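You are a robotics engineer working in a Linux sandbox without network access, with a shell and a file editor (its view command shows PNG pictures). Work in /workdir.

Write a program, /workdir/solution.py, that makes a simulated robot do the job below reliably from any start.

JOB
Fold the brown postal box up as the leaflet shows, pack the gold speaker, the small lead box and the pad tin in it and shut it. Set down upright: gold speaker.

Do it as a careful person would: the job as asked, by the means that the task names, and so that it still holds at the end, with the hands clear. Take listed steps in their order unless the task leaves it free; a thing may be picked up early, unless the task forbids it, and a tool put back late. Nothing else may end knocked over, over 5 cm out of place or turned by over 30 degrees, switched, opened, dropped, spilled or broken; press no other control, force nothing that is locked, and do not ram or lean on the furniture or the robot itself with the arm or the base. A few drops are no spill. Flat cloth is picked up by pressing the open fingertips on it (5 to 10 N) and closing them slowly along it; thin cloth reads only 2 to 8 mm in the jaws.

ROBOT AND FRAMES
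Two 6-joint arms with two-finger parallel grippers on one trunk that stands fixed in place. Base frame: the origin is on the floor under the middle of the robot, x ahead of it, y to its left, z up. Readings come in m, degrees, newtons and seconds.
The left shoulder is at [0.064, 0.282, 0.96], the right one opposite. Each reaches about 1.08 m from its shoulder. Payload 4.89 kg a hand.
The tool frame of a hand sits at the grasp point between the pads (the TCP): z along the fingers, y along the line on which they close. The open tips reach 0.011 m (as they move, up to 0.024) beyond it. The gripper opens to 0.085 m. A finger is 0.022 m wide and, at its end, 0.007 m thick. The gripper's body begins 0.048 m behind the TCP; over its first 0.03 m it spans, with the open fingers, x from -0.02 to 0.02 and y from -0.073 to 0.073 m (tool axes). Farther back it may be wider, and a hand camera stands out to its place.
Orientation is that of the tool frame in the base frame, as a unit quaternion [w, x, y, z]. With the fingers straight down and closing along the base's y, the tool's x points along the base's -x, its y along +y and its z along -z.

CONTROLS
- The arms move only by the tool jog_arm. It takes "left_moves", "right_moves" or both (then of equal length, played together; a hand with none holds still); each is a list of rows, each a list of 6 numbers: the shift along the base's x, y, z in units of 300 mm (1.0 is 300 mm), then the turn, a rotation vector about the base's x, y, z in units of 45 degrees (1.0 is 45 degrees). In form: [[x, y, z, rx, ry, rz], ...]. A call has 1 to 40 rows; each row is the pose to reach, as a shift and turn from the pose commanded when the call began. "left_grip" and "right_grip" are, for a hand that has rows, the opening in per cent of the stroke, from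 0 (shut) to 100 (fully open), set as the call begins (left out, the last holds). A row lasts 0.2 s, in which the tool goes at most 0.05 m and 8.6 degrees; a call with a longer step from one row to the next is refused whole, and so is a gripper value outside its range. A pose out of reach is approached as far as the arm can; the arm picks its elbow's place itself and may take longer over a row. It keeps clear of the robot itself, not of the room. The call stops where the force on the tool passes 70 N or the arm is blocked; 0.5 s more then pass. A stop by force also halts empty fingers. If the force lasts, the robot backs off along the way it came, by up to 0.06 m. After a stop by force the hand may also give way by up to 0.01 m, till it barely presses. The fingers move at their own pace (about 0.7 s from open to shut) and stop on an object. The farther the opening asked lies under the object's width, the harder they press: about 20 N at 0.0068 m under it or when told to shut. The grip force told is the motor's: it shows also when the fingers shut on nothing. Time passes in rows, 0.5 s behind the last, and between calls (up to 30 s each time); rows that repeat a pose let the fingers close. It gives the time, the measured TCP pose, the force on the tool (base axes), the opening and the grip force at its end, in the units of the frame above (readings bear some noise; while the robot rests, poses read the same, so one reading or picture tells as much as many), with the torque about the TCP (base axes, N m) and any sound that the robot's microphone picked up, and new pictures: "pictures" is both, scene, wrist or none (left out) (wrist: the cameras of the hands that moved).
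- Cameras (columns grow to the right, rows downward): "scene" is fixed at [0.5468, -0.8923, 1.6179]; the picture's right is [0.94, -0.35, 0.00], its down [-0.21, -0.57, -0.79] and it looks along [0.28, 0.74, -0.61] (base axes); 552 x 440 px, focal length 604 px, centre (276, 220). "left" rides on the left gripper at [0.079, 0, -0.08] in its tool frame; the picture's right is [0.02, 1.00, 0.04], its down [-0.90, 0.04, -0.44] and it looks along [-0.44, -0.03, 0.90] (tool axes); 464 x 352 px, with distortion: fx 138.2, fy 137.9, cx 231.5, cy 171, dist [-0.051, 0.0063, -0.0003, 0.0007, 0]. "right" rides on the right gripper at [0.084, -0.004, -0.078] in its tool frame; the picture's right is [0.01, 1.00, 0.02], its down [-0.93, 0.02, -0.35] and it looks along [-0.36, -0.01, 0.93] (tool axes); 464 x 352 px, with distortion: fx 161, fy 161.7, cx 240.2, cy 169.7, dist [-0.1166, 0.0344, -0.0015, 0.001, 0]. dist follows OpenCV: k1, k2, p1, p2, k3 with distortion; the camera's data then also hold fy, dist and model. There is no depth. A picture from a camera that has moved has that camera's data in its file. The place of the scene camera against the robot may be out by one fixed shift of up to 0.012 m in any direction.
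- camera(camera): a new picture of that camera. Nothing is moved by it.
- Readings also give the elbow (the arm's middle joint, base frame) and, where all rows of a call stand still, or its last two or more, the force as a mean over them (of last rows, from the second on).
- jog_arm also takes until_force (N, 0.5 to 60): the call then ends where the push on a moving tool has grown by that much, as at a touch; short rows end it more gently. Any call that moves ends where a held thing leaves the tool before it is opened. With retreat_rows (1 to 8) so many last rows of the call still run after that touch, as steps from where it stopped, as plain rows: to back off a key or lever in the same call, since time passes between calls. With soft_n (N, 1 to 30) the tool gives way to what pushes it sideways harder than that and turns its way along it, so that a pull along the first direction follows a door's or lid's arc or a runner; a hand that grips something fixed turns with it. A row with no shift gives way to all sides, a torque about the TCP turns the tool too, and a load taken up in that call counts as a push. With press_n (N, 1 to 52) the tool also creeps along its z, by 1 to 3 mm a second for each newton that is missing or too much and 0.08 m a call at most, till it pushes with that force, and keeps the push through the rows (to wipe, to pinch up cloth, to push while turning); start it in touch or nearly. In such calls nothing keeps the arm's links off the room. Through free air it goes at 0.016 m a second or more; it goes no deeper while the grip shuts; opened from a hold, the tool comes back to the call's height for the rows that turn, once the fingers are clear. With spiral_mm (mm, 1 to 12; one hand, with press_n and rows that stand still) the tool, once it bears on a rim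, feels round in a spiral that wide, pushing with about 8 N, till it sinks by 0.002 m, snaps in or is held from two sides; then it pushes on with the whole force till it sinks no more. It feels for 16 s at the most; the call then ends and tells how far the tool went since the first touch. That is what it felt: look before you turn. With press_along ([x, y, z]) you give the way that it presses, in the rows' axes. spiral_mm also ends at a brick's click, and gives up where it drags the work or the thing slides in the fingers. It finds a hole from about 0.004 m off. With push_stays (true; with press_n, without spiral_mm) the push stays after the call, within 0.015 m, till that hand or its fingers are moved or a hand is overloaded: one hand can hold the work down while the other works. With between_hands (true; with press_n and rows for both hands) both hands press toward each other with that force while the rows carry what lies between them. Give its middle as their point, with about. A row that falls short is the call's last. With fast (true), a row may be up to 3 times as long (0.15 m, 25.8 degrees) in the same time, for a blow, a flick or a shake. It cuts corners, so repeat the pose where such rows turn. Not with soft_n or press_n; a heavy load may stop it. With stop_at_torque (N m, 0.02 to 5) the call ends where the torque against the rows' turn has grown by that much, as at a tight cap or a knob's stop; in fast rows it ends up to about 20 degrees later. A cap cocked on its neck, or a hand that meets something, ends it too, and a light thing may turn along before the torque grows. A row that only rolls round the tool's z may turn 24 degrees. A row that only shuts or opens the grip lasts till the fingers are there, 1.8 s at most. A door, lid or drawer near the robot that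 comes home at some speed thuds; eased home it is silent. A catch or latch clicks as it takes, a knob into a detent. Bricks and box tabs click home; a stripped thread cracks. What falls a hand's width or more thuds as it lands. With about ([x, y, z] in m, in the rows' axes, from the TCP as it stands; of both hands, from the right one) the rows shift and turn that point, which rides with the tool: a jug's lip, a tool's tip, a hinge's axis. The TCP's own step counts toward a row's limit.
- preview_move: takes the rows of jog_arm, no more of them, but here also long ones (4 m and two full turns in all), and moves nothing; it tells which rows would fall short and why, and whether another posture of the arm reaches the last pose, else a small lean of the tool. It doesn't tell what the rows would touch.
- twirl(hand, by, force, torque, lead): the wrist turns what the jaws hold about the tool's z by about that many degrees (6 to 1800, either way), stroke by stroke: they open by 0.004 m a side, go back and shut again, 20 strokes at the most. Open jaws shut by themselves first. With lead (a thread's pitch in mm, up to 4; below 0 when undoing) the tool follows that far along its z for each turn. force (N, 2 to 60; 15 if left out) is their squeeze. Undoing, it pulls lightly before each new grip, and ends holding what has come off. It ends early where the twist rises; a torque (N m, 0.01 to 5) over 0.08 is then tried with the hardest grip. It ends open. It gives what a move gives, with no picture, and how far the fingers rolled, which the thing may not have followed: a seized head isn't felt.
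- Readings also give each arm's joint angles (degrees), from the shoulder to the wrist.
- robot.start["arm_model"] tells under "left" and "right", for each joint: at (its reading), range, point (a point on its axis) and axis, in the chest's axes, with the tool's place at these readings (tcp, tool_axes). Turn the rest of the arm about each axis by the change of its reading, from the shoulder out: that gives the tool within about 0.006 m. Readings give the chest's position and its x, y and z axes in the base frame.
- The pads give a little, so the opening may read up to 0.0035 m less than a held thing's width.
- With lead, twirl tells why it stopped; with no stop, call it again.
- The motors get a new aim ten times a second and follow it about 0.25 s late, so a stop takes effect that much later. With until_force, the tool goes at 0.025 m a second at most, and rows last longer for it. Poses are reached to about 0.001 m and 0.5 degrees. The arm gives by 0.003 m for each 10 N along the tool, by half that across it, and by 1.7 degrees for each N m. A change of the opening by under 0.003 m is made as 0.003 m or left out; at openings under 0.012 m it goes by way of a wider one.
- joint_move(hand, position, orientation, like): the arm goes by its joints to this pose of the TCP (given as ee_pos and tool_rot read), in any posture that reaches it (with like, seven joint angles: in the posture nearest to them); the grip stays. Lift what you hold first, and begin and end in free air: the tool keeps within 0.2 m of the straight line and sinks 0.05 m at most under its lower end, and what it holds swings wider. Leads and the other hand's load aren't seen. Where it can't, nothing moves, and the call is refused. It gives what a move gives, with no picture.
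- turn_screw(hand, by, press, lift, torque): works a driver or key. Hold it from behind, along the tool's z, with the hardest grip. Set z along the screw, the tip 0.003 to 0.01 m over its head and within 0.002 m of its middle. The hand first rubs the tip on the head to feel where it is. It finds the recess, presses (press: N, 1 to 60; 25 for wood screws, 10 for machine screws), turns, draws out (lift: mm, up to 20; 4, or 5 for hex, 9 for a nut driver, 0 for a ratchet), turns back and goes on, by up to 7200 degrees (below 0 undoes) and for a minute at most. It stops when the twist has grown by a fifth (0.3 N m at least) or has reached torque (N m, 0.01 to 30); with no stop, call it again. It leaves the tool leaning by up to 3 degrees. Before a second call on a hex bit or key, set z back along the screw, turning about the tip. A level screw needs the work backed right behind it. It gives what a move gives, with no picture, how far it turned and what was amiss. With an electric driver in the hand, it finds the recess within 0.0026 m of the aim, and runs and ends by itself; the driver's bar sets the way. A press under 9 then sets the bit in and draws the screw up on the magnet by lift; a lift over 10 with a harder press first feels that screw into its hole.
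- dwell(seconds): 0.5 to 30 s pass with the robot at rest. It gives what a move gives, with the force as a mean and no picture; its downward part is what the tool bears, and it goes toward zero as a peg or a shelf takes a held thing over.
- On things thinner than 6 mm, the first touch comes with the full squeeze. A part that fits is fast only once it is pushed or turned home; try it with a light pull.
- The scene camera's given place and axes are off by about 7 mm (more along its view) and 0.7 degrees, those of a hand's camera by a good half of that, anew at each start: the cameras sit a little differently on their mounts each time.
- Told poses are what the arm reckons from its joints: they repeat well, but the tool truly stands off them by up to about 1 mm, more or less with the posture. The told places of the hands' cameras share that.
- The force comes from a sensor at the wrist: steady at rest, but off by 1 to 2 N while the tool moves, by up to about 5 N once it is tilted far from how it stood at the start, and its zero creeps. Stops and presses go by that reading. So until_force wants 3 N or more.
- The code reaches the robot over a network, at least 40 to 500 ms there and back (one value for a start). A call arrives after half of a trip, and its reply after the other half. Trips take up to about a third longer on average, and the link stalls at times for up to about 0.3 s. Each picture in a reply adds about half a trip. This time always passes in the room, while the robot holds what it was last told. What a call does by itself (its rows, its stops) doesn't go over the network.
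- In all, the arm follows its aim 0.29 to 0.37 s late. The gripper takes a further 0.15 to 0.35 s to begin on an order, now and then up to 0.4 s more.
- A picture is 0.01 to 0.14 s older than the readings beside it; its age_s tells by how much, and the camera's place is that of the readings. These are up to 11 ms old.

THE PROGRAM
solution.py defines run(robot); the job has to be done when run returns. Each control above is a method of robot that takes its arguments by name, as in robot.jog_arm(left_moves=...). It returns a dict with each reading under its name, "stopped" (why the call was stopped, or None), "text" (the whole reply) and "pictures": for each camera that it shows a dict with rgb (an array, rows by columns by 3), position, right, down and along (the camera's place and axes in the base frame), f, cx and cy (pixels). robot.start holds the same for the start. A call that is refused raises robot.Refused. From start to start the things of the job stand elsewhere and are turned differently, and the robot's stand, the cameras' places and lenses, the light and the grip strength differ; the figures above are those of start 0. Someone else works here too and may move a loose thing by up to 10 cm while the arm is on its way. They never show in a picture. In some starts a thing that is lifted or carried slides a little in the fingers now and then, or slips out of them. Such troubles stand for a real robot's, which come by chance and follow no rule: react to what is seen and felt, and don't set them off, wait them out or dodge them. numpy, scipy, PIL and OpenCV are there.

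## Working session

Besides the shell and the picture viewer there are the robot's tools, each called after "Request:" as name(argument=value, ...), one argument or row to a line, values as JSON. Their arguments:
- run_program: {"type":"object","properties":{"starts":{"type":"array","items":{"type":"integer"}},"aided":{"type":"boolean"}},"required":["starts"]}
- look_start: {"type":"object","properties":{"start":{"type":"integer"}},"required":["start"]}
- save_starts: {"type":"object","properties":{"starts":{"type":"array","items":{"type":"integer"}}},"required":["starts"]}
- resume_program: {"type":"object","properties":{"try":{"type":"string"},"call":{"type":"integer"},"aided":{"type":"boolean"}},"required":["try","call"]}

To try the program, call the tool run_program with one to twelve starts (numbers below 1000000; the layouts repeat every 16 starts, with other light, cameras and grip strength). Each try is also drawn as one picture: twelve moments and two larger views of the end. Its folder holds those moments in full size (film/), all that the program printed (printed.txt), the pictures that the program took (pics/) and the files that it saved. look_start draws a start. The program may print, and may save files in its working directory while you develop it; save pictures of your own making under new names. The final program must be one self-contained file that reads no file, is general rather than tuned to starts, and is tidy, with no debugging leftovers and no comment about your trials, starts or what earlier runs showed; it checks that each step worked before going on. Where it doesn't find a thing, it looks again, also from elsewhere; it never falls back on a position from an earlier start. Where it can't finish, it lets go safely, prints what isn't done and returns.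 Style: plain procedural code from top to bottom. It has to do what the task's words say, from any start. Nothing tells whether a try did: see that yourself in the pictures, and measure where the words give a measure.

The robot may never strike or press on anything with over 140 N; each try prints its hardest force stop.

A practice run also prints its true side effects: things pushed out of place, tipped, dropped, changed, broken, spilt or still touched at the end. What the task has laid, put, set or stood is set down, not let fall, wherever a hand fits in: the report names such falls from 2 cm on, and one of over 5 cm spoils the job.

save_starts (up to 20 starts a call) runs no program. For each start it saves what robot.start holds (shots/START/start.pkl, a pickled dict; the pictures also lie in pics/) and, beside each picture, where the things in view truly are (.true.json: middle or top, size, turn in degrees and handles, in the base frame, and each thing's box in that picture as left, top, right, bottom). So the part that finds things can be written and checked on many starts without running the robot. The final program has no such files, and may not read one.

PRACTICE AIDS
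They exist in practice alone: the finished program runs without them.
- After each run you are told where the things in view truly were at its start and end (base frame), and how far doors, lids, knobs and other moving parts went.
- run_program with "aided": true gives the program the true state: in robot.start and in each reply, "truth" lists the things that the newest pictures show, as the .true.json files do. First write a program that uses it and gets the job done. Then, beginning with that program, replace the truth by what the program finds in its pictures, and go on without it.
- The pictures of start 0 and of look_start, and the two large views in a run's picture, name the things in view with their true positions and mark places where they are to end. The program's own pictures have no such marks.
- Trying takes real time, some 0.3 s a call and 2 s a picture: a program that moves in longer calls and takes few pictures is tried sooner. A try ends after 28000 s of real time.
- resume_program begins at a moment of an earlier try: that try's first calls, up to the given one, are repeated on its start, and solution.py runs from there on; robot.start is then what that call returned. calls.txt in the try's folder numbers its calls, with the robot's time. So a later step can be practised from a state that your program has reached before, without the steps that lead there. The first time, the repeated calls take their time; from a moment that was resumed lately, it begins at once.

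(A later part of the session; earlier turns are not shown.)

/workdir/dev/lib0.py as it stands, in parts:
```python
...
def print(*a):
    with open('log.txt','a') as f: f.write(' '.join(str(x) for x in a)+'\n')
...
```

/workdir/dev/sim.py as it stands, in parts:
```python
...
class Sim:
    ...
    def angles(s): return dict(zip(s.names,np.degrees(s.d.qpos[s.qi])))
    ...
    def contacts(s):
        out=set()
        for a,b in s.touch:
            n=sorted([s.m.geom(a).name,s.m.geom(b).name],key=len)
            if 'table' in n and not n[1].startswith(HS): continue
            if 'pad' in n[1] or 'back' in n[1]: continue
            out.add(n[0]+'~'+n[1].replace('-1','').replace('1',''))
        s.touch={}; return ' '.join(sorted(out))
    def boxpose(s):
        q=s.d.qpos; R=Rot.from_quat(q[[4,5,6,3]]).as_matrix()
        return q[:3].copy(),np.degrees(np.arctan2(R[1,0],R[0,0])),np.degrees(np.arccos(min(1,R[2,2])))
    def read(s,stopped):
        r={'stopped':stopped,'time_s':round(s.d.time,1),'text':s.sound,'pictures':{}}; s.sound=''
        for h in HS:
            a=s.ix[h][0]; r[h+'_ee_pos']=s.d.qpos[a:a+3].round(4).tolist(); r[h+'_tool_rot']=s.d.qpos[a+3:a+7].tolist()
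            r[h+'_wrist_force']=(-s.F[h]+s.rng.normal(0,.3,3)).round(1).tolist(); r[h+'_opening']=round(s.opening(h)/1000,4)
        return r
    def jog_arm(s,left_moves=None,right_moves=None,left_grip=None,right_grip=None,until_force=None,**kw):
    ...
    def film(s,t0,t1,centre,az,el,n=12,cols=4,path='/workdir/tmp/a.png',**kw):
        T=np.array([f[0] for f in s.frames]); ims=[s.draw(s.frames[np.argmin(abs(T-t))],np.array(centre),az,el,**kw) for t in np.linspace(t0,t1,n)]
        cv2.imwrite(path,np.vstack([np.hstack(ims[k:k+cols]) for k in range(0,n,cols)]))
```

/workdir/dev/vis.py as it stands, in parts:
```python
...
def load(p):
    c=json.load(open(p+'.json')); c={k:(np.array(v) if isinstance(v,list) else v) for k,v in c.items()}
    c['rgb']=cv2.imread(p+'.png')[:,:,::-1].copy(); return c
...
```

View /workdir/tmp/a.png

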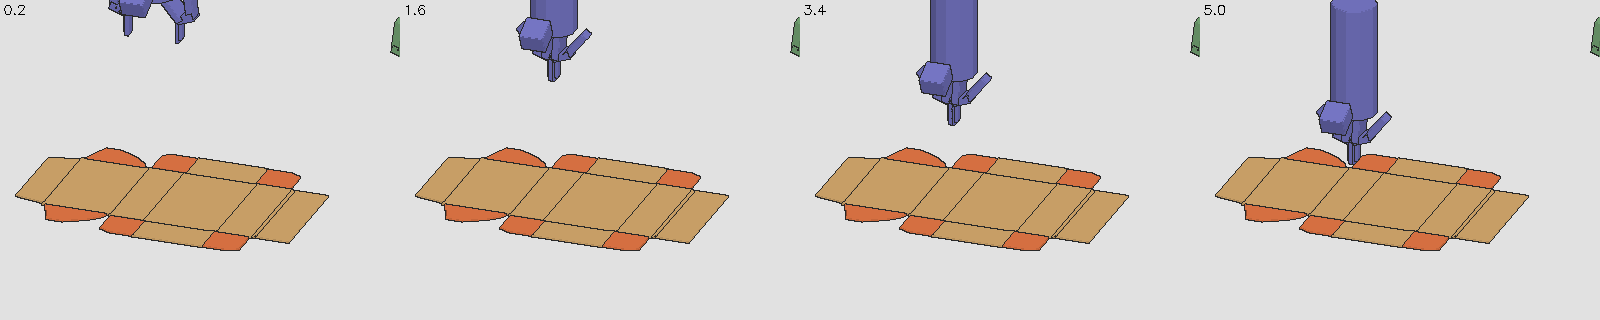

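```bash
cd /workdir; cat > dev/core.py <<'EOF'
from types import SimpleNamespace

import cv2
import numpy as np
from scipy.spatial.transform import Rotation

HANDS = ("left", "right")
CARD = 3.0


def sin(angle):
    return np.sin(np.radians(angle))


def cos(angle):
    return np.cos(np.radians(angle))


def shift(x, y, z):
    pose = np.eye(4)
    pose[:3, 3] = x, y, z
    return pose


def turn(axis, angle):
    pose = np.eye(4)
    i, j = {"x": (1, 2), "y": (2, 0), "z": (0, 1)}[axis]
    pose[i, i] = pose[j, j] = cos(angle)
    pose[j, i] = sin(angle)
    pose[i, j] = -sin(angle)
    return pose


def turn_between(a, b):
    return Rotation.from_matrix(b[:3, :3] @ a[:3, :3].T).as_rotvec(degrees=True)


def blend(a, b, part):
    pose = a + (b - a) * part
    pose[:3, :3] = Rotation.from_rotvec(turn_between(a, b) * part, degrees=True).as_matrix() @ a[:3, :3]
    return pose


def tip_length(opening):
    """How far the fingertips stand beyond the TCP at this opening."""
    return np.sqrt(57.5 ** 2 - (opening / 2 - 5.6) ** 2) - 33.2


def fingers(opening, camera):
    """TCP pose of a hand pointing down, with the middle of its fingertips at the origin."""
    return shift(0, 0, tip_length(opening)) @ turn("z", camera) @ turn("x", 180)


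def measured(job, hand):
    w, x, y, z = job.reply[hand + "_tool_rot"]
    pose = shift(*1000 * np.array(job.reply[hand + "_ee_pos"]))
    pose[:3, :3] = Rotation.from_quat([x, y, z, w]).as_matrix()
    return pose


def force(job, hand):
    return np.array(job.reply[hand + "_wrist_force"])


def opening(job, hand):
    return 1000 * job.reply[hand + "_opening"]


def move_hands(job, paths, grips=None, speed=200, rest=0, **options):
    rows = {hand: [job.aim[hand]] for hand in paths}
    for goals in zip(*paths.values()):
        starts = [rows[hand][-1] for hand in paths]
        count = max(max(np.linalg.norm((b - a)[:3, 3]) / (0.2 * speed), np.linalg.norm(turn_between(a, b)) / 8.4)
                    for a, b in zip(starts, goals))
        count = int(count) + 1
        for hand, a, b in zip(paths, starts, goals):
            rows[hand] += [blend(a, b, (k + 1) / count) for k in range(count)]
    rows = {hand: poses[1:] + poses[-1:] * rest for hand, poses in rows.items()}
    for first in range(0, max(map(len, rows.values())), 40):
        call = dict(options)
        for hand, poses in rows.items():
            part, start = poses[first:first + 40], job.aim[hand]
            call[hand + "_moves"] = [np.r_[(p - start)[:3, 3] / 300, turn_between(start, p) / 45].tolist() for p in part]
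            if first == 0 and grips and grips.get(hand) is not None:
                call[hand + "_grip"] = min(100.0, grips[hand] / 0.85)
            job.aim[hand] = part[-1]
        job.reply = job.robot.jog_arm(**call)
        if job.reply["stopped"]:
            for hand in paths:
                job.aim[hand] = measured(job, hand)
            return False
    return True


def move(job, hand, path, grip=None, **options):
    return move_hands(job, {hand: path}, {hand: grip}, **options)


def up(pose, height):
    return shift(0, 0, height) @ pose
EOF
cat > dev/steps.py <<'EOF'


def polar(radius, angle):
    return radius * np.array([cos(angle), 0, sin(angle)])


def crease_frame(job, x, y, outward):
    return job.box @ shift(x, y, 0) @ turn("z", outward)


def travel(job, hand, pose, grip=None, height=110, then=(), **options):
    start = job.aim[hand]
    level = job.box[2, 3] + height + 24
    path = [up(start, max(0, level - start[2, 3])), up(pose, max(0, level - pose[2, 3]))]
    move(job, hand, path[:1])
    move(job, hand, path[1:] + [pose, *then], grip, **options)


def hold_down(job, hand, x, y, lean=32):
    side = 1 if hand == "right" else -1
    pose = job.box @ shift(x, y, CARD) @ turn("x", side * lean) @ shift(0, side * 5, 0) @ fingers(0, 180)
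    travel(job, hand, up(pose, 8), 0)
    move(job, hand, [up(pose, -7)], speed=40, rest=2)


def lift_edge(job, hand, frame, camera, width, angle=55):
    def pose(point):
        return frame @ shift(*point) @ turn("y", 5) @ shift(-42.5, 0, 0) @ fingers(85, camera)
    travel(job, hand, pose([width + 7, 0, 8]), 85)
    move(job, hand, [pose([width + 5, 0, 0]), pose([width - 3, 0, 0])], speed=30, rest=2)
    move(job, hand, [pose(polar(width - 3, a)) for a in np.linspace(4, angle, 11)], speed=50, rest=2)
    move(job, hand, [pose(polar(width + 14, angle)), pose([width + 12, 0, 50])], speed=100)


def push_over(job, hand, frame, camera, width, angle, lean=10):
    def pose(a):
        point = polar(width, a) + polar(CARD / 2, a - 90) - polar(14, max(a, 90 - lean)) + [0, 0, CARD / 2]
        point[2] = max(point[2], 2)
        return frame @ shift(*point) @ turn("y", lean) @ shift(6.5, 0, 0) @ fingers(0, camera)
    start = frame @ shift(6, 0, 0) @ np.linalg.inv(frame) @ pose(12)
    move(job, hand, [up(start, 45)], 0, rest=4)
    move(job, hand, [start] + [pose(a) for a in np.linspace(15, angle, 16)], speed=100, rest=4)
    move(job, hand, [pose(a) for a in np.linspace(angle, 60, 7)[1:]])


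def fold_side(job, side, angle=150):
    frame = crease_frame(job, side * job.L / 2, job.W / 2 - 30, 90 - 90 * side)
    lift_edge(job, "left", frame, 90 * side, job.H)
    push_over(job, "left", frame, 90 * side, job.H, angle)


def fold_ear(job, hand, side, end, gap=22):
    def pose(inward, along, gap):
        return job.box @ shift(side * (job.L / 2 - inward + gap / 2), end * (job.W / 2 - 3.5 - along + 11), job.H - 18) @ fingers(gap, 90 * end)
    travel(job, hand, pose(-42, -24, 50), 50)
    path = [pose(36 * sin(a) - 6, -36 * cos(a), 50) for a in range(-30, 91, 15)] + [pose(36, 18, 50)]
    move(job, hand, path, speed=80)
    move(job, hand, [pose(gap - 2, 30, gap)], gap, speed=25, rest=5)
    move(job, hand, [pose(gap - 2, 5, gap), pose(gap - 2, -15, gap)], 45, speed=80)


def front_point(job, wall, bend, reach):
    return polar(job.H, wall) + polar(6.6, wall + bend / 2) + polar(reach, wall + bend) + polar(CARD / 2, wall + bend - 90) + [0, 0, CARD / 2]


def roll_front(job, x=0):
    H = job.H
    lift_edge(job, "right", crease_frame(job, x, -job.W / 2 - H - 3.3, -90), -90, H + 1)
    frame = crease_frame(job, x, -job.W / 2, -90)

    def pose(wall, bend, lean, gap):
        point = front_point(job, wall, bend, H - 2) - polar(16, max(wall + bend, 90 - lean))
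        point[2] = max(point[2], 2)
        back = np.interp(wall + bend + lean, [150, 190], [6.5, 0])
        return frame @ shift(*point) @ turn("y", lean) @ shift(gap / 2 + back, 0, 0) @ fingers(gap, -90)
    start = frame @ shift(6, 0, 0) @ np.linalg.inv(frame) @ pose(0, 12, 0, 65)
    move(job, "right", [up(start, 45)], 65, rest=2)
    keys = np.array([(0, 15, 0), (3, 30, 0), (16, 45, 10), (32, 60, 20), (45, 78, 32), (52, 95, 48)])
    keys = np.vstack([np.linspace(a, b, 4)[:-1] for a, b in zip(keys, keys[1:])] + [keys[-1:]])
    move(job, "right", [start] + [pose(*k, 65) for k in keys], speed=100)
    move(job, "right", [pose(62, 97, 42, 54), pose(72, 100, 35, 54)], 54, speed=40)
    move(job, "right", [pose(82, 100, 27, 46), pose(90, 102, 20, 46)], 46, speed=40)
    move(job, "right", [pose(90, 120, 12, 38), pose(90, 135, 6, 38)], 38, speed=40)
    move(job, "right", [pose(90, 150, 2, 24), pose(90, 160, 0, 24)], 24, speed=30)
    move(job, "right", [pose(90, 180, 0, 10)], 0, speed=30, rest=5)
EOF
cat > dev/t.py <<'EOF'
import sys; sys.path.insert(0,'/workdir/dev')
import sim as SM
exec(open('/workdir/dev/core.py').read()+open('/workdir/dev/steps.py').read())
def mk(verbose=True,**kw):
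    s=SM.Sim(**kw); job=SimpleNamespace(robot=s,reply=s.start,aim={})
    for h in HANDS: job.aim[h]=measured(job,h)
    job.L,job.W,job.H=s.dims; p,y,_=s.boxpose(); job.box=shift(p[0]*1000,p[1]*1000,s.z*1000)@turn('z',y); s.p0=p
    def state(tag=''):
        p,y,t=s.boxpose()
        print(tag,f'{s.d.time:.1f}',np.round((p-s.p0)*1000).astype(int).tolist(),f'{y:.1f} {t:.0f}',' '.join(f'{k}{v:.0f}' for k,v in s.angles().items() if abs(v)>1.5),'| F',*[np.round(-s.F[h]).astype(int).tolist() for h in HANDS],s.contacts())
    s.state=state
    if verbose:
        j=s.jog_arm
        def jj(**k):
            r=j(**k)
            if s.verbose and sys._getframe(3).f_code.co_name!='travel': state(sys._getframe(3).f_code.co_name)
            return r
        s.jog_arm=jj
    s.verbose=verbose
    return s,job
EOF
cat > tmp/t1.py <<'EOF'
exec(open('/workdir/dev/t.py').read())
s,job=mk()
hold_down(job,'right',0,-job.W/2+20)
fold_side(job,-1); s.verbose=0; fold_side(job,1); s.verbose=1
fold_ear(job,'left',1,1); s.verbose=0; fold_ear(job,'left',-1,1)
hold_down(job,'left',0,job.W/2-15,38)
fold_ear(job,'right',1,-1); fold_ear(job,'right',-1,-1); s.verbose=1
roll_front(job); t=s.d.time
s.film(t-9,t,(.5,.16,.82),10,15,n=12,scale=1000)
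EOF
time python3 tmp/t1.py
```

```text
hold_down 4.7 [0, 0, 0] 0.0 0  | F [0, 0, 0] [0, 2, 16] 
lift_edge 9.8 [2, -1, 0] -0.4 0  | F [-1, 0, 1] [0, 2, 16] 
lift_edge 12.7 [3, -1, 0] -0.3 0  | F [0, 0, 0] [0, 1, 16] 
lift_edge 13.6 [3, -1, 0] -0.3 0  | F [0, 0, 0] [0, 1, 17] 
push_over 15.1 [3, -1, 0] -0.3 0  | F [0, 0, 0] [0, 1, 16] 
push_over 20.0 [3, -1, 0] -0.3 0  | F [0, 0, 0] [0, 2, 16] 
push_over 21.5 [3, -1, 0] -0.3 0  | F [0, 0, 0] [0, 1, 17] 
fold_ear 42.2 [-3, -4, 0] 0.5 0  | F [0, 0, 0] [0, 1, 17] 
fold_ear 44.1 [-3, -4, 0] 0.5 0  | F [0, 0, 0] [0, 1, 17] 
fold_ear 45.2 [-3, -4, 0] 0.5 0  | F [0, 0, 0] [0, 1, 17] 
lift_edge 82.3 [-3, 3, 0] 0.4 0  | F [0, -1, 16] [0, -2, 1] 
lift_edge 85.2 [-3, 4, 0] 0.4 0  | F [0, -2, 16] [0, 0, 0] 
lift_edge 86.1 [-3, 4, 0] 0.4 0  | F [0, -2, 16] [0, 0, 0] 
roll_front 87.2 [-3, 4, 0] 0.4 0  | F [0, -1, 16] [0, 0, 0] 
roll_front 91.3 [-3, 5, 0] 0.4 0  | F [0, -1, 16] [0, 0, 0] 
roll_front 92.6 [-3, 5, 0] 0.4 0  | F [0, -1, 16] [0, 0, 0] 
roll_front 93.7 [-3, 5, 0] 0.4 0  | F [0, -1, 16] [0, 0, 0] 
roll_front 94.6 [-3, 5, 0] 0.4 0  | F [0, -2, 16] [0, 0, 0] 
roll_front 95.5 [-3, 5, 0] 0.4 0  | F [0, -1, 16] [0, 0, 0] 
roll_front 97.2 [-3, 5, 0] 0.4 0  | F [0, -2, 16] [0, 0, 0] 
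real	0m19.116s
user	0m18.717s
sys	0m0.190s
```

View /workdir/tmp/a.png

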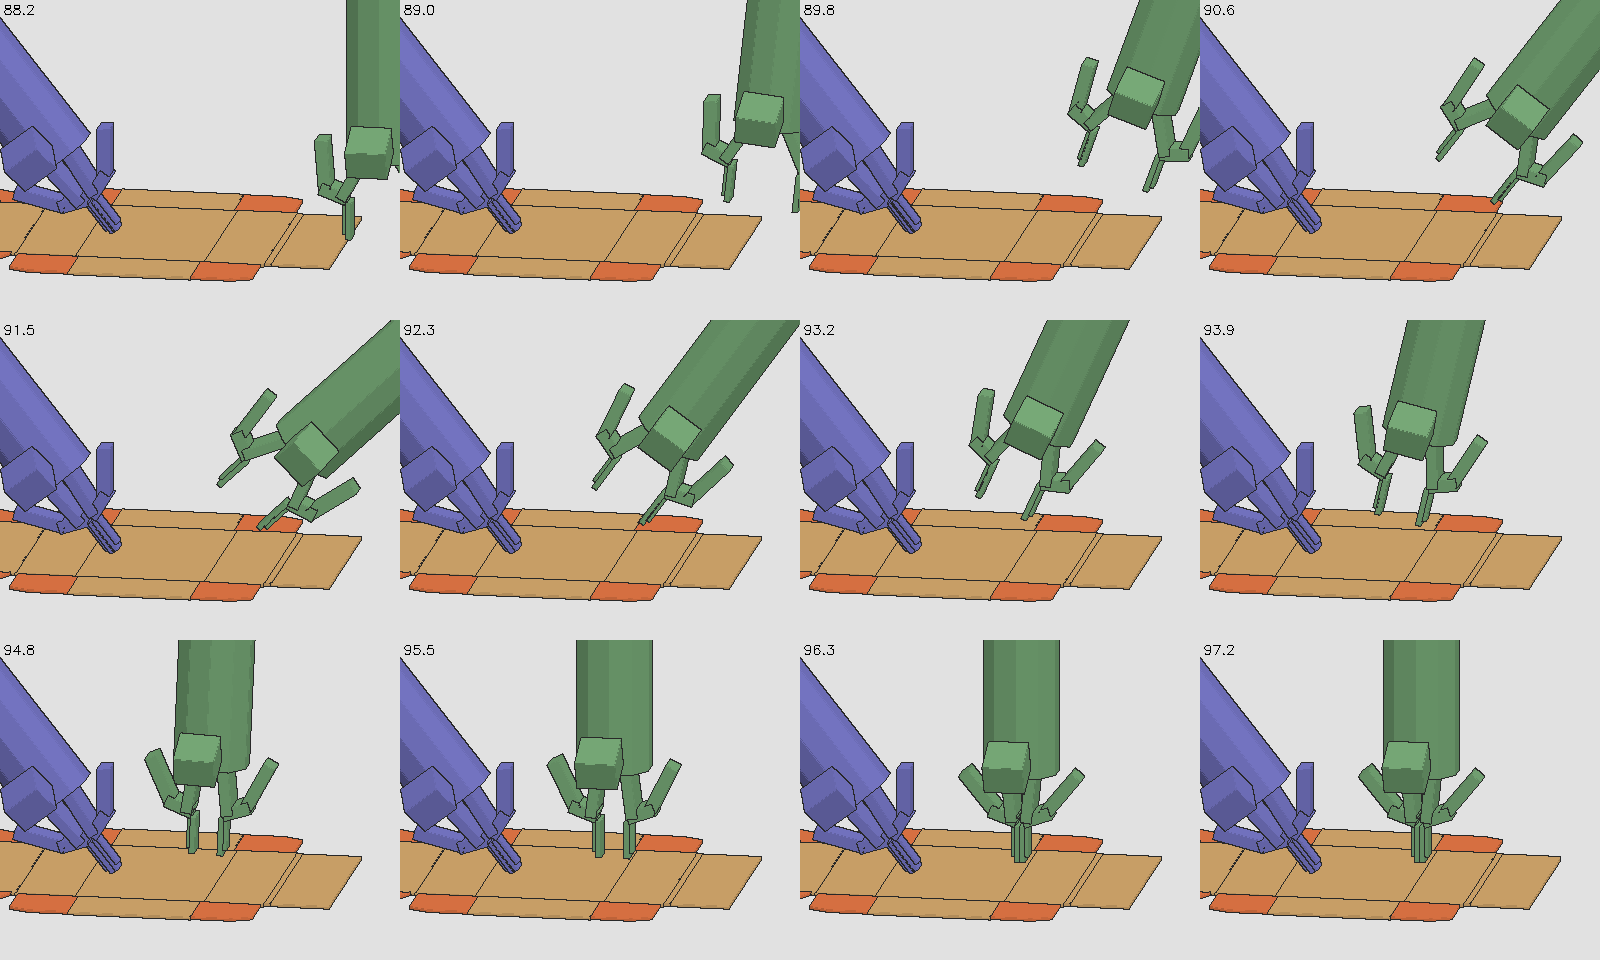

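```bash
cd /workdir && ls . dev tmp runs && cat dev/core.py dev/steps.py dev/t.py tmp/t1.py
```

```text
.:
dev
pics
runs
shots
solution.py
start0
tmp

dev:
core.py
e1.py
lib0.py
sim.py
steps.py
t.py
vis.py

runs:
002_start6
003_start6
004_start6
005_start6
006_start6
007_start6

tmp:
a.png
m0.png
m1.png
t1.py
from types import SimpleNamespace

import cv2
import numpy as np
from scipy.spatial.transform import Rotation

HANDS = ("left", "right")
CARD = 3.0


def sin(angle):
    return np.sin(np.radians(angle))


def cos(angle):
    return np.cos(np.radians(angle))


def shift(x, y, z):
    pose = np.eye(4)
    pose[:3, 3] = x, y, z
    return pose


def turn(axis, angle):
    pose = np.eye(4)
    i, j = {"x": (1, 2), "y": (2, 0), "z": (0, 1)}[axis]
    pose[i, i] = pose[j, j] = cos(angle)
    pose[j, i] = sin(angle)
    pose[i, j] = -sin(angle)
    return pose


def turn_between(a, b):
    return Rotation.from_matrix(b[:3, :3] @ a[:3, :3].T).as_rotvec(degrees=True)


def blend(a, b, part):
    pose = a + (b - a) * part
    pose[:3, :3] = Rotation.from_rotvec(turn_between(a, b) * part, degrees=True).as_matrix() @ a[:3, :3]
    return pose


def tip_length(opening):
    """How far the fingertips stand beyond the TCP at this opening."""
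    return np.sqrt(57.5 ** 2 - (opening / 2 - 5.6) ** 2) - 33.2


def fingers(opening, camera):
    """TCP pose of a hand pointing down, with the middle of its fingertips at the origin."""
    return shift(0, 0, tip_length(opening)) @ turn("z", camera) @ turn("x", 180)


def measured(job, hand):
    w, x, y, z = job.reply[hand + "_tool_rot"]
    pose = shift(*1000 * np.array(job.reply[hand + "_ee_pos"]))
    pose[:3, :3] = Rotation.from_quat([x, y, z, w]).as_matrix()
    return pose


def force(job, hand):
    return np.array(job.reply[hand + "_wrist_force"])


def opening(job, hand):
    return 1000 * job.reply[hand + "_opening"]


def move_hands(job, paths, grips=None, speed=200, rest=0, **options):
    rows = {hand: [job.aim[hand]] for hand in paths}
    for goals in zip(*paths.values()):
        starts = [rows[hand][-1] for hand in paths]
        count = max(max(np.linalg.norm((b - a)[:3, 3]) / (0.2 * speed), np.linalg.norm(turn_between(a, b)) / 8.4)
                    for a, b in zip(starts, goals))
        count = int(count) + 1
        for hand, a, b in zip(paths, starts, goals):
            rows[hand] += [blend(a, b, (k + 1) / count) for k in range(count)]
    rows = {hand: poses[1:] + poses[-1:] * rest for hand, poses in rows.items()}
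    for first in range(0, max(map(len, rows.values())), 40):
        call = dict(options)
        for hand, poses in rows.items():
            part, start = poses[first:first + 40], job.aim[hand]
            call[hand + "_moves"] = [np.r_[(p - start)[:3, 3] / 300, turn_between(start, p) / 45].tolist() for p in part]
            if first == 0 and grips and grips.get(hand) is not None:
                call[hand + "_grip"] = min(100.0, grips[hand] / 0.85)
            job.aim[hand] = part[-1]
        job.reply = job.robot.jog_arm(**call)
        if job.reply["stopped"]:
            for hand in paths:
                job.aim[hand] = measured(job, hand)
            return False
    return True


def move(job, hand, path, grip=None, **options):
    return move_hands(job, {hand: path}, {hand: grip}, **options)


def up(pose, height):
    return shift(0, 0, height) @ pose


def polar(radius, angle):
    return radius * np.array([cos(angle), 0, sin(angle)])


def crease_frame(job, x, y, outward):
    return job.box @ shift(x, y, 0) @ turn("z", outward)


def travel(job, hand, pose, grip=None, height=110, then=(), **options):
    start = job.aim[hand]
    level = job.box[2, 3] + height + 24
    path = [up(start, max(0, level - start[2, 3])), up(pose, max(0, level - pose[2, 3]))]
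    move(job, hand, path[:1])
    move(job, hand, path[1:] + [pose, *then], grip, **options)


def hold_down(job, hand, x, y, lean=32):
    side = 1 if hand == "right" else -1
    pose = job.box @ shift(x, y, CARD) @ turn("x", side * lean) @ shift(0, side * 5, 0) @ fingers(0, 180)
    travel(job, hand, up(pose, 8), 0)
    move(job, hand, [up(pose, -7)], speed=40, rest=2)


def lift_edge(job, hand, frame, camera, width, angle=55):
    def pose(point):
        return frame @ shift(*point) @ turn("y", 5) @ shift(-42.5, 0, 0) @ fingers(85, camera)
    travel(job, hand, pose([width + 7, 0, 8]), 85)
    move(job, hand, [pose([width + 5, 0, 0]), pose([width - 3, 0, 0])], speed=30, rest=2)
    move(job, hand, [pose(polar(width - 3, a)) for a in np.linspace(4, angle, 11)], speed=50, rest=2)
    move(job, hand, [pose(polar(width + 14, angle)), pose([width + 12, 0, 50])], speed=100)


def push_over(job, hand, frame, camera, width, angle, lean=10):
    def pose(a):
        point = polar(width, a) + polar(CARD / 2, a - 90) - polar(14, max(a, 90 - lean)) + [0, 0, CARD / 2]
        point[2] = max(point[2], 2)
        return frame @ shift(*point) @ turn("y", lean) @ shift(6.5, 0, 0) @ fingers(0, camera)
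    start = frame @ shift(6, 0, 0) @ np.linalg.inv(frame) @ pose(12)
    move(job, hand, [up(start, 45)], 0, rest=4)
    move(job, hand, [start] + [pose(a) for a in np.linspace(15, angle, 16)], speed=100, rest=4)
    move(job, hand, [pose(a) for a in np.linspace(angle, 60, 7)[1:]])


def fold_side(job, side, angle=150):
    frame = crease_frame(job, side * job.L / 2, job.W / 2 - 30, 90 - 90 * side)
    lift_edge(job, "left", frame, 90 * side, job.H)
    push_over(job, "left", frame, 90 * side, job.H, angle)


def fold_ear(job, hand, side, end, gap=22):
    def pose(inward, along, gap):
        return job.box @ shift(side * (job.L / 2 - inward + gap / 2), end * (job.W / 2 - 3.5 - along + 11), job.H - 18) @ fingers(gap, 90 * end)
    travel(job, hand, pose(-42, -24, 50), 50)
    path = [pose(36 * sin(a) - 6, -36 * cos(a), 50) for a in range(-30, 91, 15)] + [pose(36, 18, 50)]
    move(job, hand, path, speed=80)
    move(job, hand, [pose(gap - 2, 30, gap)], gap, speed=25, rest=5)
    move(job, hand, [pose(gap - 2, 5, gap), pose(gap - 2, -15, gap)], 45, speed=80)


def front_point(job, wall, bend, reach):
    return polar(job.H, wall) + polar(6.6, wall + bend / 2) + polar(reach, wall + bend) + polar(CARD / 2, wall + bend - 90) + [0, 0, CARD / 2]


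def roll_front(job, x=0):
    H = job.H
    lift_edge(job, "right", crease_frame(job, x, -job.W / 2 - H - 3.3, -90), -90, H + 1)
    frame = crease_frame(job, x, -job.W / 2, -90)

    def pose(wall, bend, lean, gap):
        point = front_point(job, wall, bend, H - 2) - polar(16, max(wall + bend, 90 - lean))
        point[2] = max(point[2], 2)
        back = np.interp(wall + bend + lean, [150, 190], [6.5, 0])
        return frame @ shift(*point) @ turn("y", lean) @ shift(gap / 2 + back, 0, 0) @ fingers(gap, -90)
    start = frame @ shift(6, 0, 0) @ np.linalg.inv(frame) @ pose(0, 12, 0, 65)
    move(job, "right", [up(start, 45)], 65, rest=2)
    keys = np.array([(0, 15, 0), (3, 30, 0), (16, 45, 10), (32, 60, 20), (45, 78, 32), (52, 95, 48)])
    keys = np.vstack([np.linspace(a, b, 4)[:-1] for a, b in zip(keys, keys[1:])] + [keys[-1:]])
    move(job, "right", [start] + [pose(*k, 65) for k in keys], speed=100)
    move(job, "right", [pose(62, 97, 42, 54), pose(72, 100, 35, 54)], 54, speed=40)
    move(job, "right", [pose(82, 100, 27, 46), pose(90, 102, 20, 46)], 46, speed=40)
    move(job, "right", [pose(90, 120, 12, 38), pose(90, 135, 6, 38)], 38, speed=40)
    move(job, "right", [pose(90, 150, 2, 24), pose(90, 160, 0, 24)], 24, speed=30)
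    move(job, "right", [pose(90, 180, 0, 10)], 0, speed=30, rest=5)
import sys; sys.path.insert(0,'/workdir/dev')
import sim as SM
exec(open('/workdir/dev/core.py').read()+open('/workdir/dev/steps.py').read())
def mk(verbose=True,**kw):
    s=SM.Sim(**kw); job=SimpleNamespace(robot=s,reply=s.start,aim={})
    for h in HANDS: job.aim[h]=measured(job,h)
    job.L,job.W,job.H=s.dims; p,y,_=s.boxpose(); job.box=shift(p[0]*1000,p[1]*1000,s.z*1000)@turn('z',y); s.p0=p
    def state(tag=''):
        p,y,t=s.boxpose()
        print(tag,f'{s.d.time:.1f}',np.round((p-s.p0)*1000).astype(int).tolist(),f'{y:.1f} {t:.0f}',' '.join(f'{k}{v:.0f}' for k,v in s.angles().items() if abs(v)>1.5),'| F',*[np.round(-s.F[h]).astype(int).tolist() for h in HANDS],s.contacts())
    s.state=state
    if verbose:
        j=s.jog_arm
        def jj(**k):
            r=j(**k)
            if s.verbose and sys._getframe(3).f_code.co_name!='travel': state(sys._getframe(3).f_code.co_name)
            return r
        s.jog_arm=jj
    s.verbose=verbose
    return s,job
exec(open('/workdir/dev/t.py').read())
s,job=mk()
hold_down(job,'right',0,-job.W/2+20)
fold_side(job,-1); s.verbose=0; fold_side(job,1); s.verbose=1
fold_ear(job,'left',1,1); s.verbose=0; fold_ear(job,'left',-1,1)
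hold_down(job,'left',0,job.W/2-15,38)
fold_ear(job,'right',1,-1); fold_ear(job,'right',-1,-1); s.verbose=1
roll_front(job); t=s.d.time
s.film(t-9,t,(.5,.16,.82),10,15,n=12,scale=1000)
```

View /workdir/start0/pics/000_scene.png

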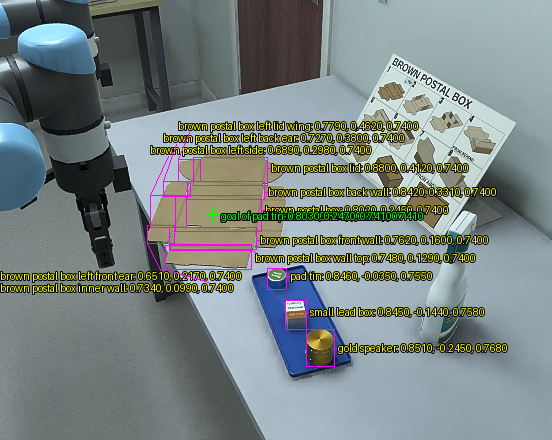

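```bash
cd /workdir && ls shots/13 shots/13/pics runs/007_start6 runs/007_start6/* | head -80; python3 -c "
import json
t=json.load(open('shots/13/pics/000_scene.true.json'))
for x in t['things']: print(x)
print([k for k in t if k!='things'])
"
```

```text
runs/007_start6/calls.txt
runs/007_start6/film.png
runs/007_start6/log.txt
runs/007_start6/printed.txt
runs/007_start6/solution.py

runs/007_start6:
calls.txt
film
film.png
log.txt
pics
printed.txt
solution.py

runs/007_start6/film:
00_0s.png
01_6s.png
02_12s.png
03_19s.png
04_27s.png
05_36s.png
06_57s.png
07_65s.png
08_74s.png
09_82s.png
10_118s.png
11_118s.png

runs/007_start6/pics:
000_left.json
000_left.png
000_right.json
000_right.png
000_scene.json
000_scene.png
005_left.json
005_left.png
008_left.json
008_left.png
012_left.json
012_left.png
014_left.json
014_left.png
017_left.json
017_left.png
019_left.json
019_left.png
024_left.json
024_left.png
026_left.json
026_left.png
029_left.json
029_left.png
031_left.json
031_left.png
034_left.json
034_left.png
036_left.json
036_left.png
039_left.json
039_left.png
041_left.json
041_left.png
044_left.json
044_left.png

shots/13:
pics
start.pkl

shots/13/pics:
000_left.json
000_left.png
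000_left.true.json
000_right.json
000_right.png
000_right.true.json
000_scene.json
000_scene.png
{'name': 'brown postal box', 'centre': [0.471, 0.124, 0.735], 'size': [0.209, 0.139, 0.003], 'yaw': 1.0, 'tilt': 0, 'foot_top_z': [0.734, 0.737], 'box': [159, 204, 287, 270]}
{'name': 'gold speaker', 'centre': [0.519, -0.324, 0.762], 'size': [0.046, 0.046, 0.048], 'yaw': 175.0, 'tilt': 0, 'foot_top_z': [0.737, 0.786], 'box': [340, 373, 380, 424]}
{'name': 'brown postal box inside', 'top': [0.471, 0.126, 0.737], 'size': [0.183, 0.102], 'yaw': 1.0}
{'name': 'small lead box', 'centre': [0.567, -0.264, 0.752], 'size': [0.036, 0.046, 0.03], 'yaw': 167.0, 'tilt': 0, 'foot_top_z': [0.737, 0.767], 'box': [351, 339, 387, 380]}
{'name': 'pad tin', 'centre': [0.578, -0.16, 0.749], 'size': [0.045, 0.045, 0.024], 'yaw': 141.0, 'tilt': 0, 'foot_top_z': [0.737, 0.761], 'box': [327, 296, 356, 327]}
{'name': 'spray bottle', 'centre': [0.705, -0.524, 0.869], 'size': [0.111, 0.058, 0.27], 'yaw': -171.0, 'tilt': 0, 'foot_top_z': [0.734, 1.003]}
{'name': 'order tray', 'centre': [0.559, -0.258, 0.739], 'size': [0.116, 0.256, 0.011], 'yaw': 168.0, 'tilt': 0, 'foot_top_z': [0.734, 0.745], 'box': [303, 298, 435, 440]}
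{'name': 'brown postal box right side', 'centre': [0.607, 0.126, 0.735], 'moves': 'turns', 'axis': [0.01, -1.0, 0.0], 'pivot': [0.576, 0.126, 0.735], 'now': -0.0, 'shut_open': [90.0, 0.0], 'box': [261, 198, 316, 241]}
{'name': 'brown postal box right front ear', 'centre': [0.608, 0.028, 0.735], 'handles': [[0.604, 0.004, 0.735]], 'moves': 'turns', 'axis': [-1.0, -0.01, 0.0], 'pivot': [0.608, 0.06, 0.735], 'now': -0.0, 'shut_open': [90.0, 0.0], 'box': [289, 233, 326, 261]}
{'name': 'brown postal box front wall', 'centre': [0.473, 0.024, 0.735], 'moves': 'turns', 'axis': [-1.0, -0.01, 0.0], 'pivot': [0.472, 0.054, 0.735], 'now': -0.0, 'shut_open': [90.0, 0.0], 'box': [177, 241, 302, 292]}
{'name': 'brown postal box right back ear', 'centre': [0.605, 0.222, 0.735], 'handles': [[0.6, 0.244, 0.735]], 'moves': 'turns', 'axis': [1.0, 0.01, 0.0], 'pivot': [0.606, 0.192, 0.735], 'now': 0.0, 'shut_open': [90.0, 0.0], 'box': [252, 186, 288, 204]}
{'name': 'brown postal box back wall', 'centre': [0.47, 0.225, 0.735], 'moves': 'turns', 'axis': [1.0, 0.01, 0.0], 'pivot': [0.47, 0.194, 0.735], 'now': -0.0, 'shut_open': [90.0, 0.0], 'box': [152, 189, 260, 226]}
{'name': 'brown postal box wall top', 'centre': [0.473, -0.01, 0.735], 'moves': 'turns', 'axis': [-1.0, -0.01, 0.0], 'pivot': [0.473, -0.006, 0.735], 'now': 0.0, 'shut_open': [90.0, 0.0], 'box': [187, 261, 301, 293]}
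{'name': 'brown postal box inner wall', 'centre': [0.474, -0.043, 0.735], 'handles': [[0.474, -0.066, 0.735]], 'moves': 'turns', 'axis': [-1.0, -0.01, 0.0], 'pivot': [0.473, -0.013, 0.735], 'now': 0.0, 'shut_open': [90.0, 0.0], 'box': [188, 263, 314, 317]}
{'name': 'brown postal box left side', 'centre': [0.336, 0.122, 0.735], 'moves': 'turns', 'axis': [-0.01, 1.0, 0.0], 'pivot': [0.366, 0.123, 0.735], 'now': -0.0, 'shut_open': [90.0, 0.0], 'box': [128, 228, 176, 278]}
{'name': 'brown postal box right lid wing', 'centre': [0.591, 0.325, 0.735], 'handles': [[0.613, 0.341, 0.735]], 'moves': 'turns', 'axis': [0.01, -1.0, 0.0], 'pivot': [0.569, 0.321, 0.735], 'now': 0.0, 'shut_open': [90.0, 0.0], 'box': [230, 164, 260, 189]}
['time_s']
```

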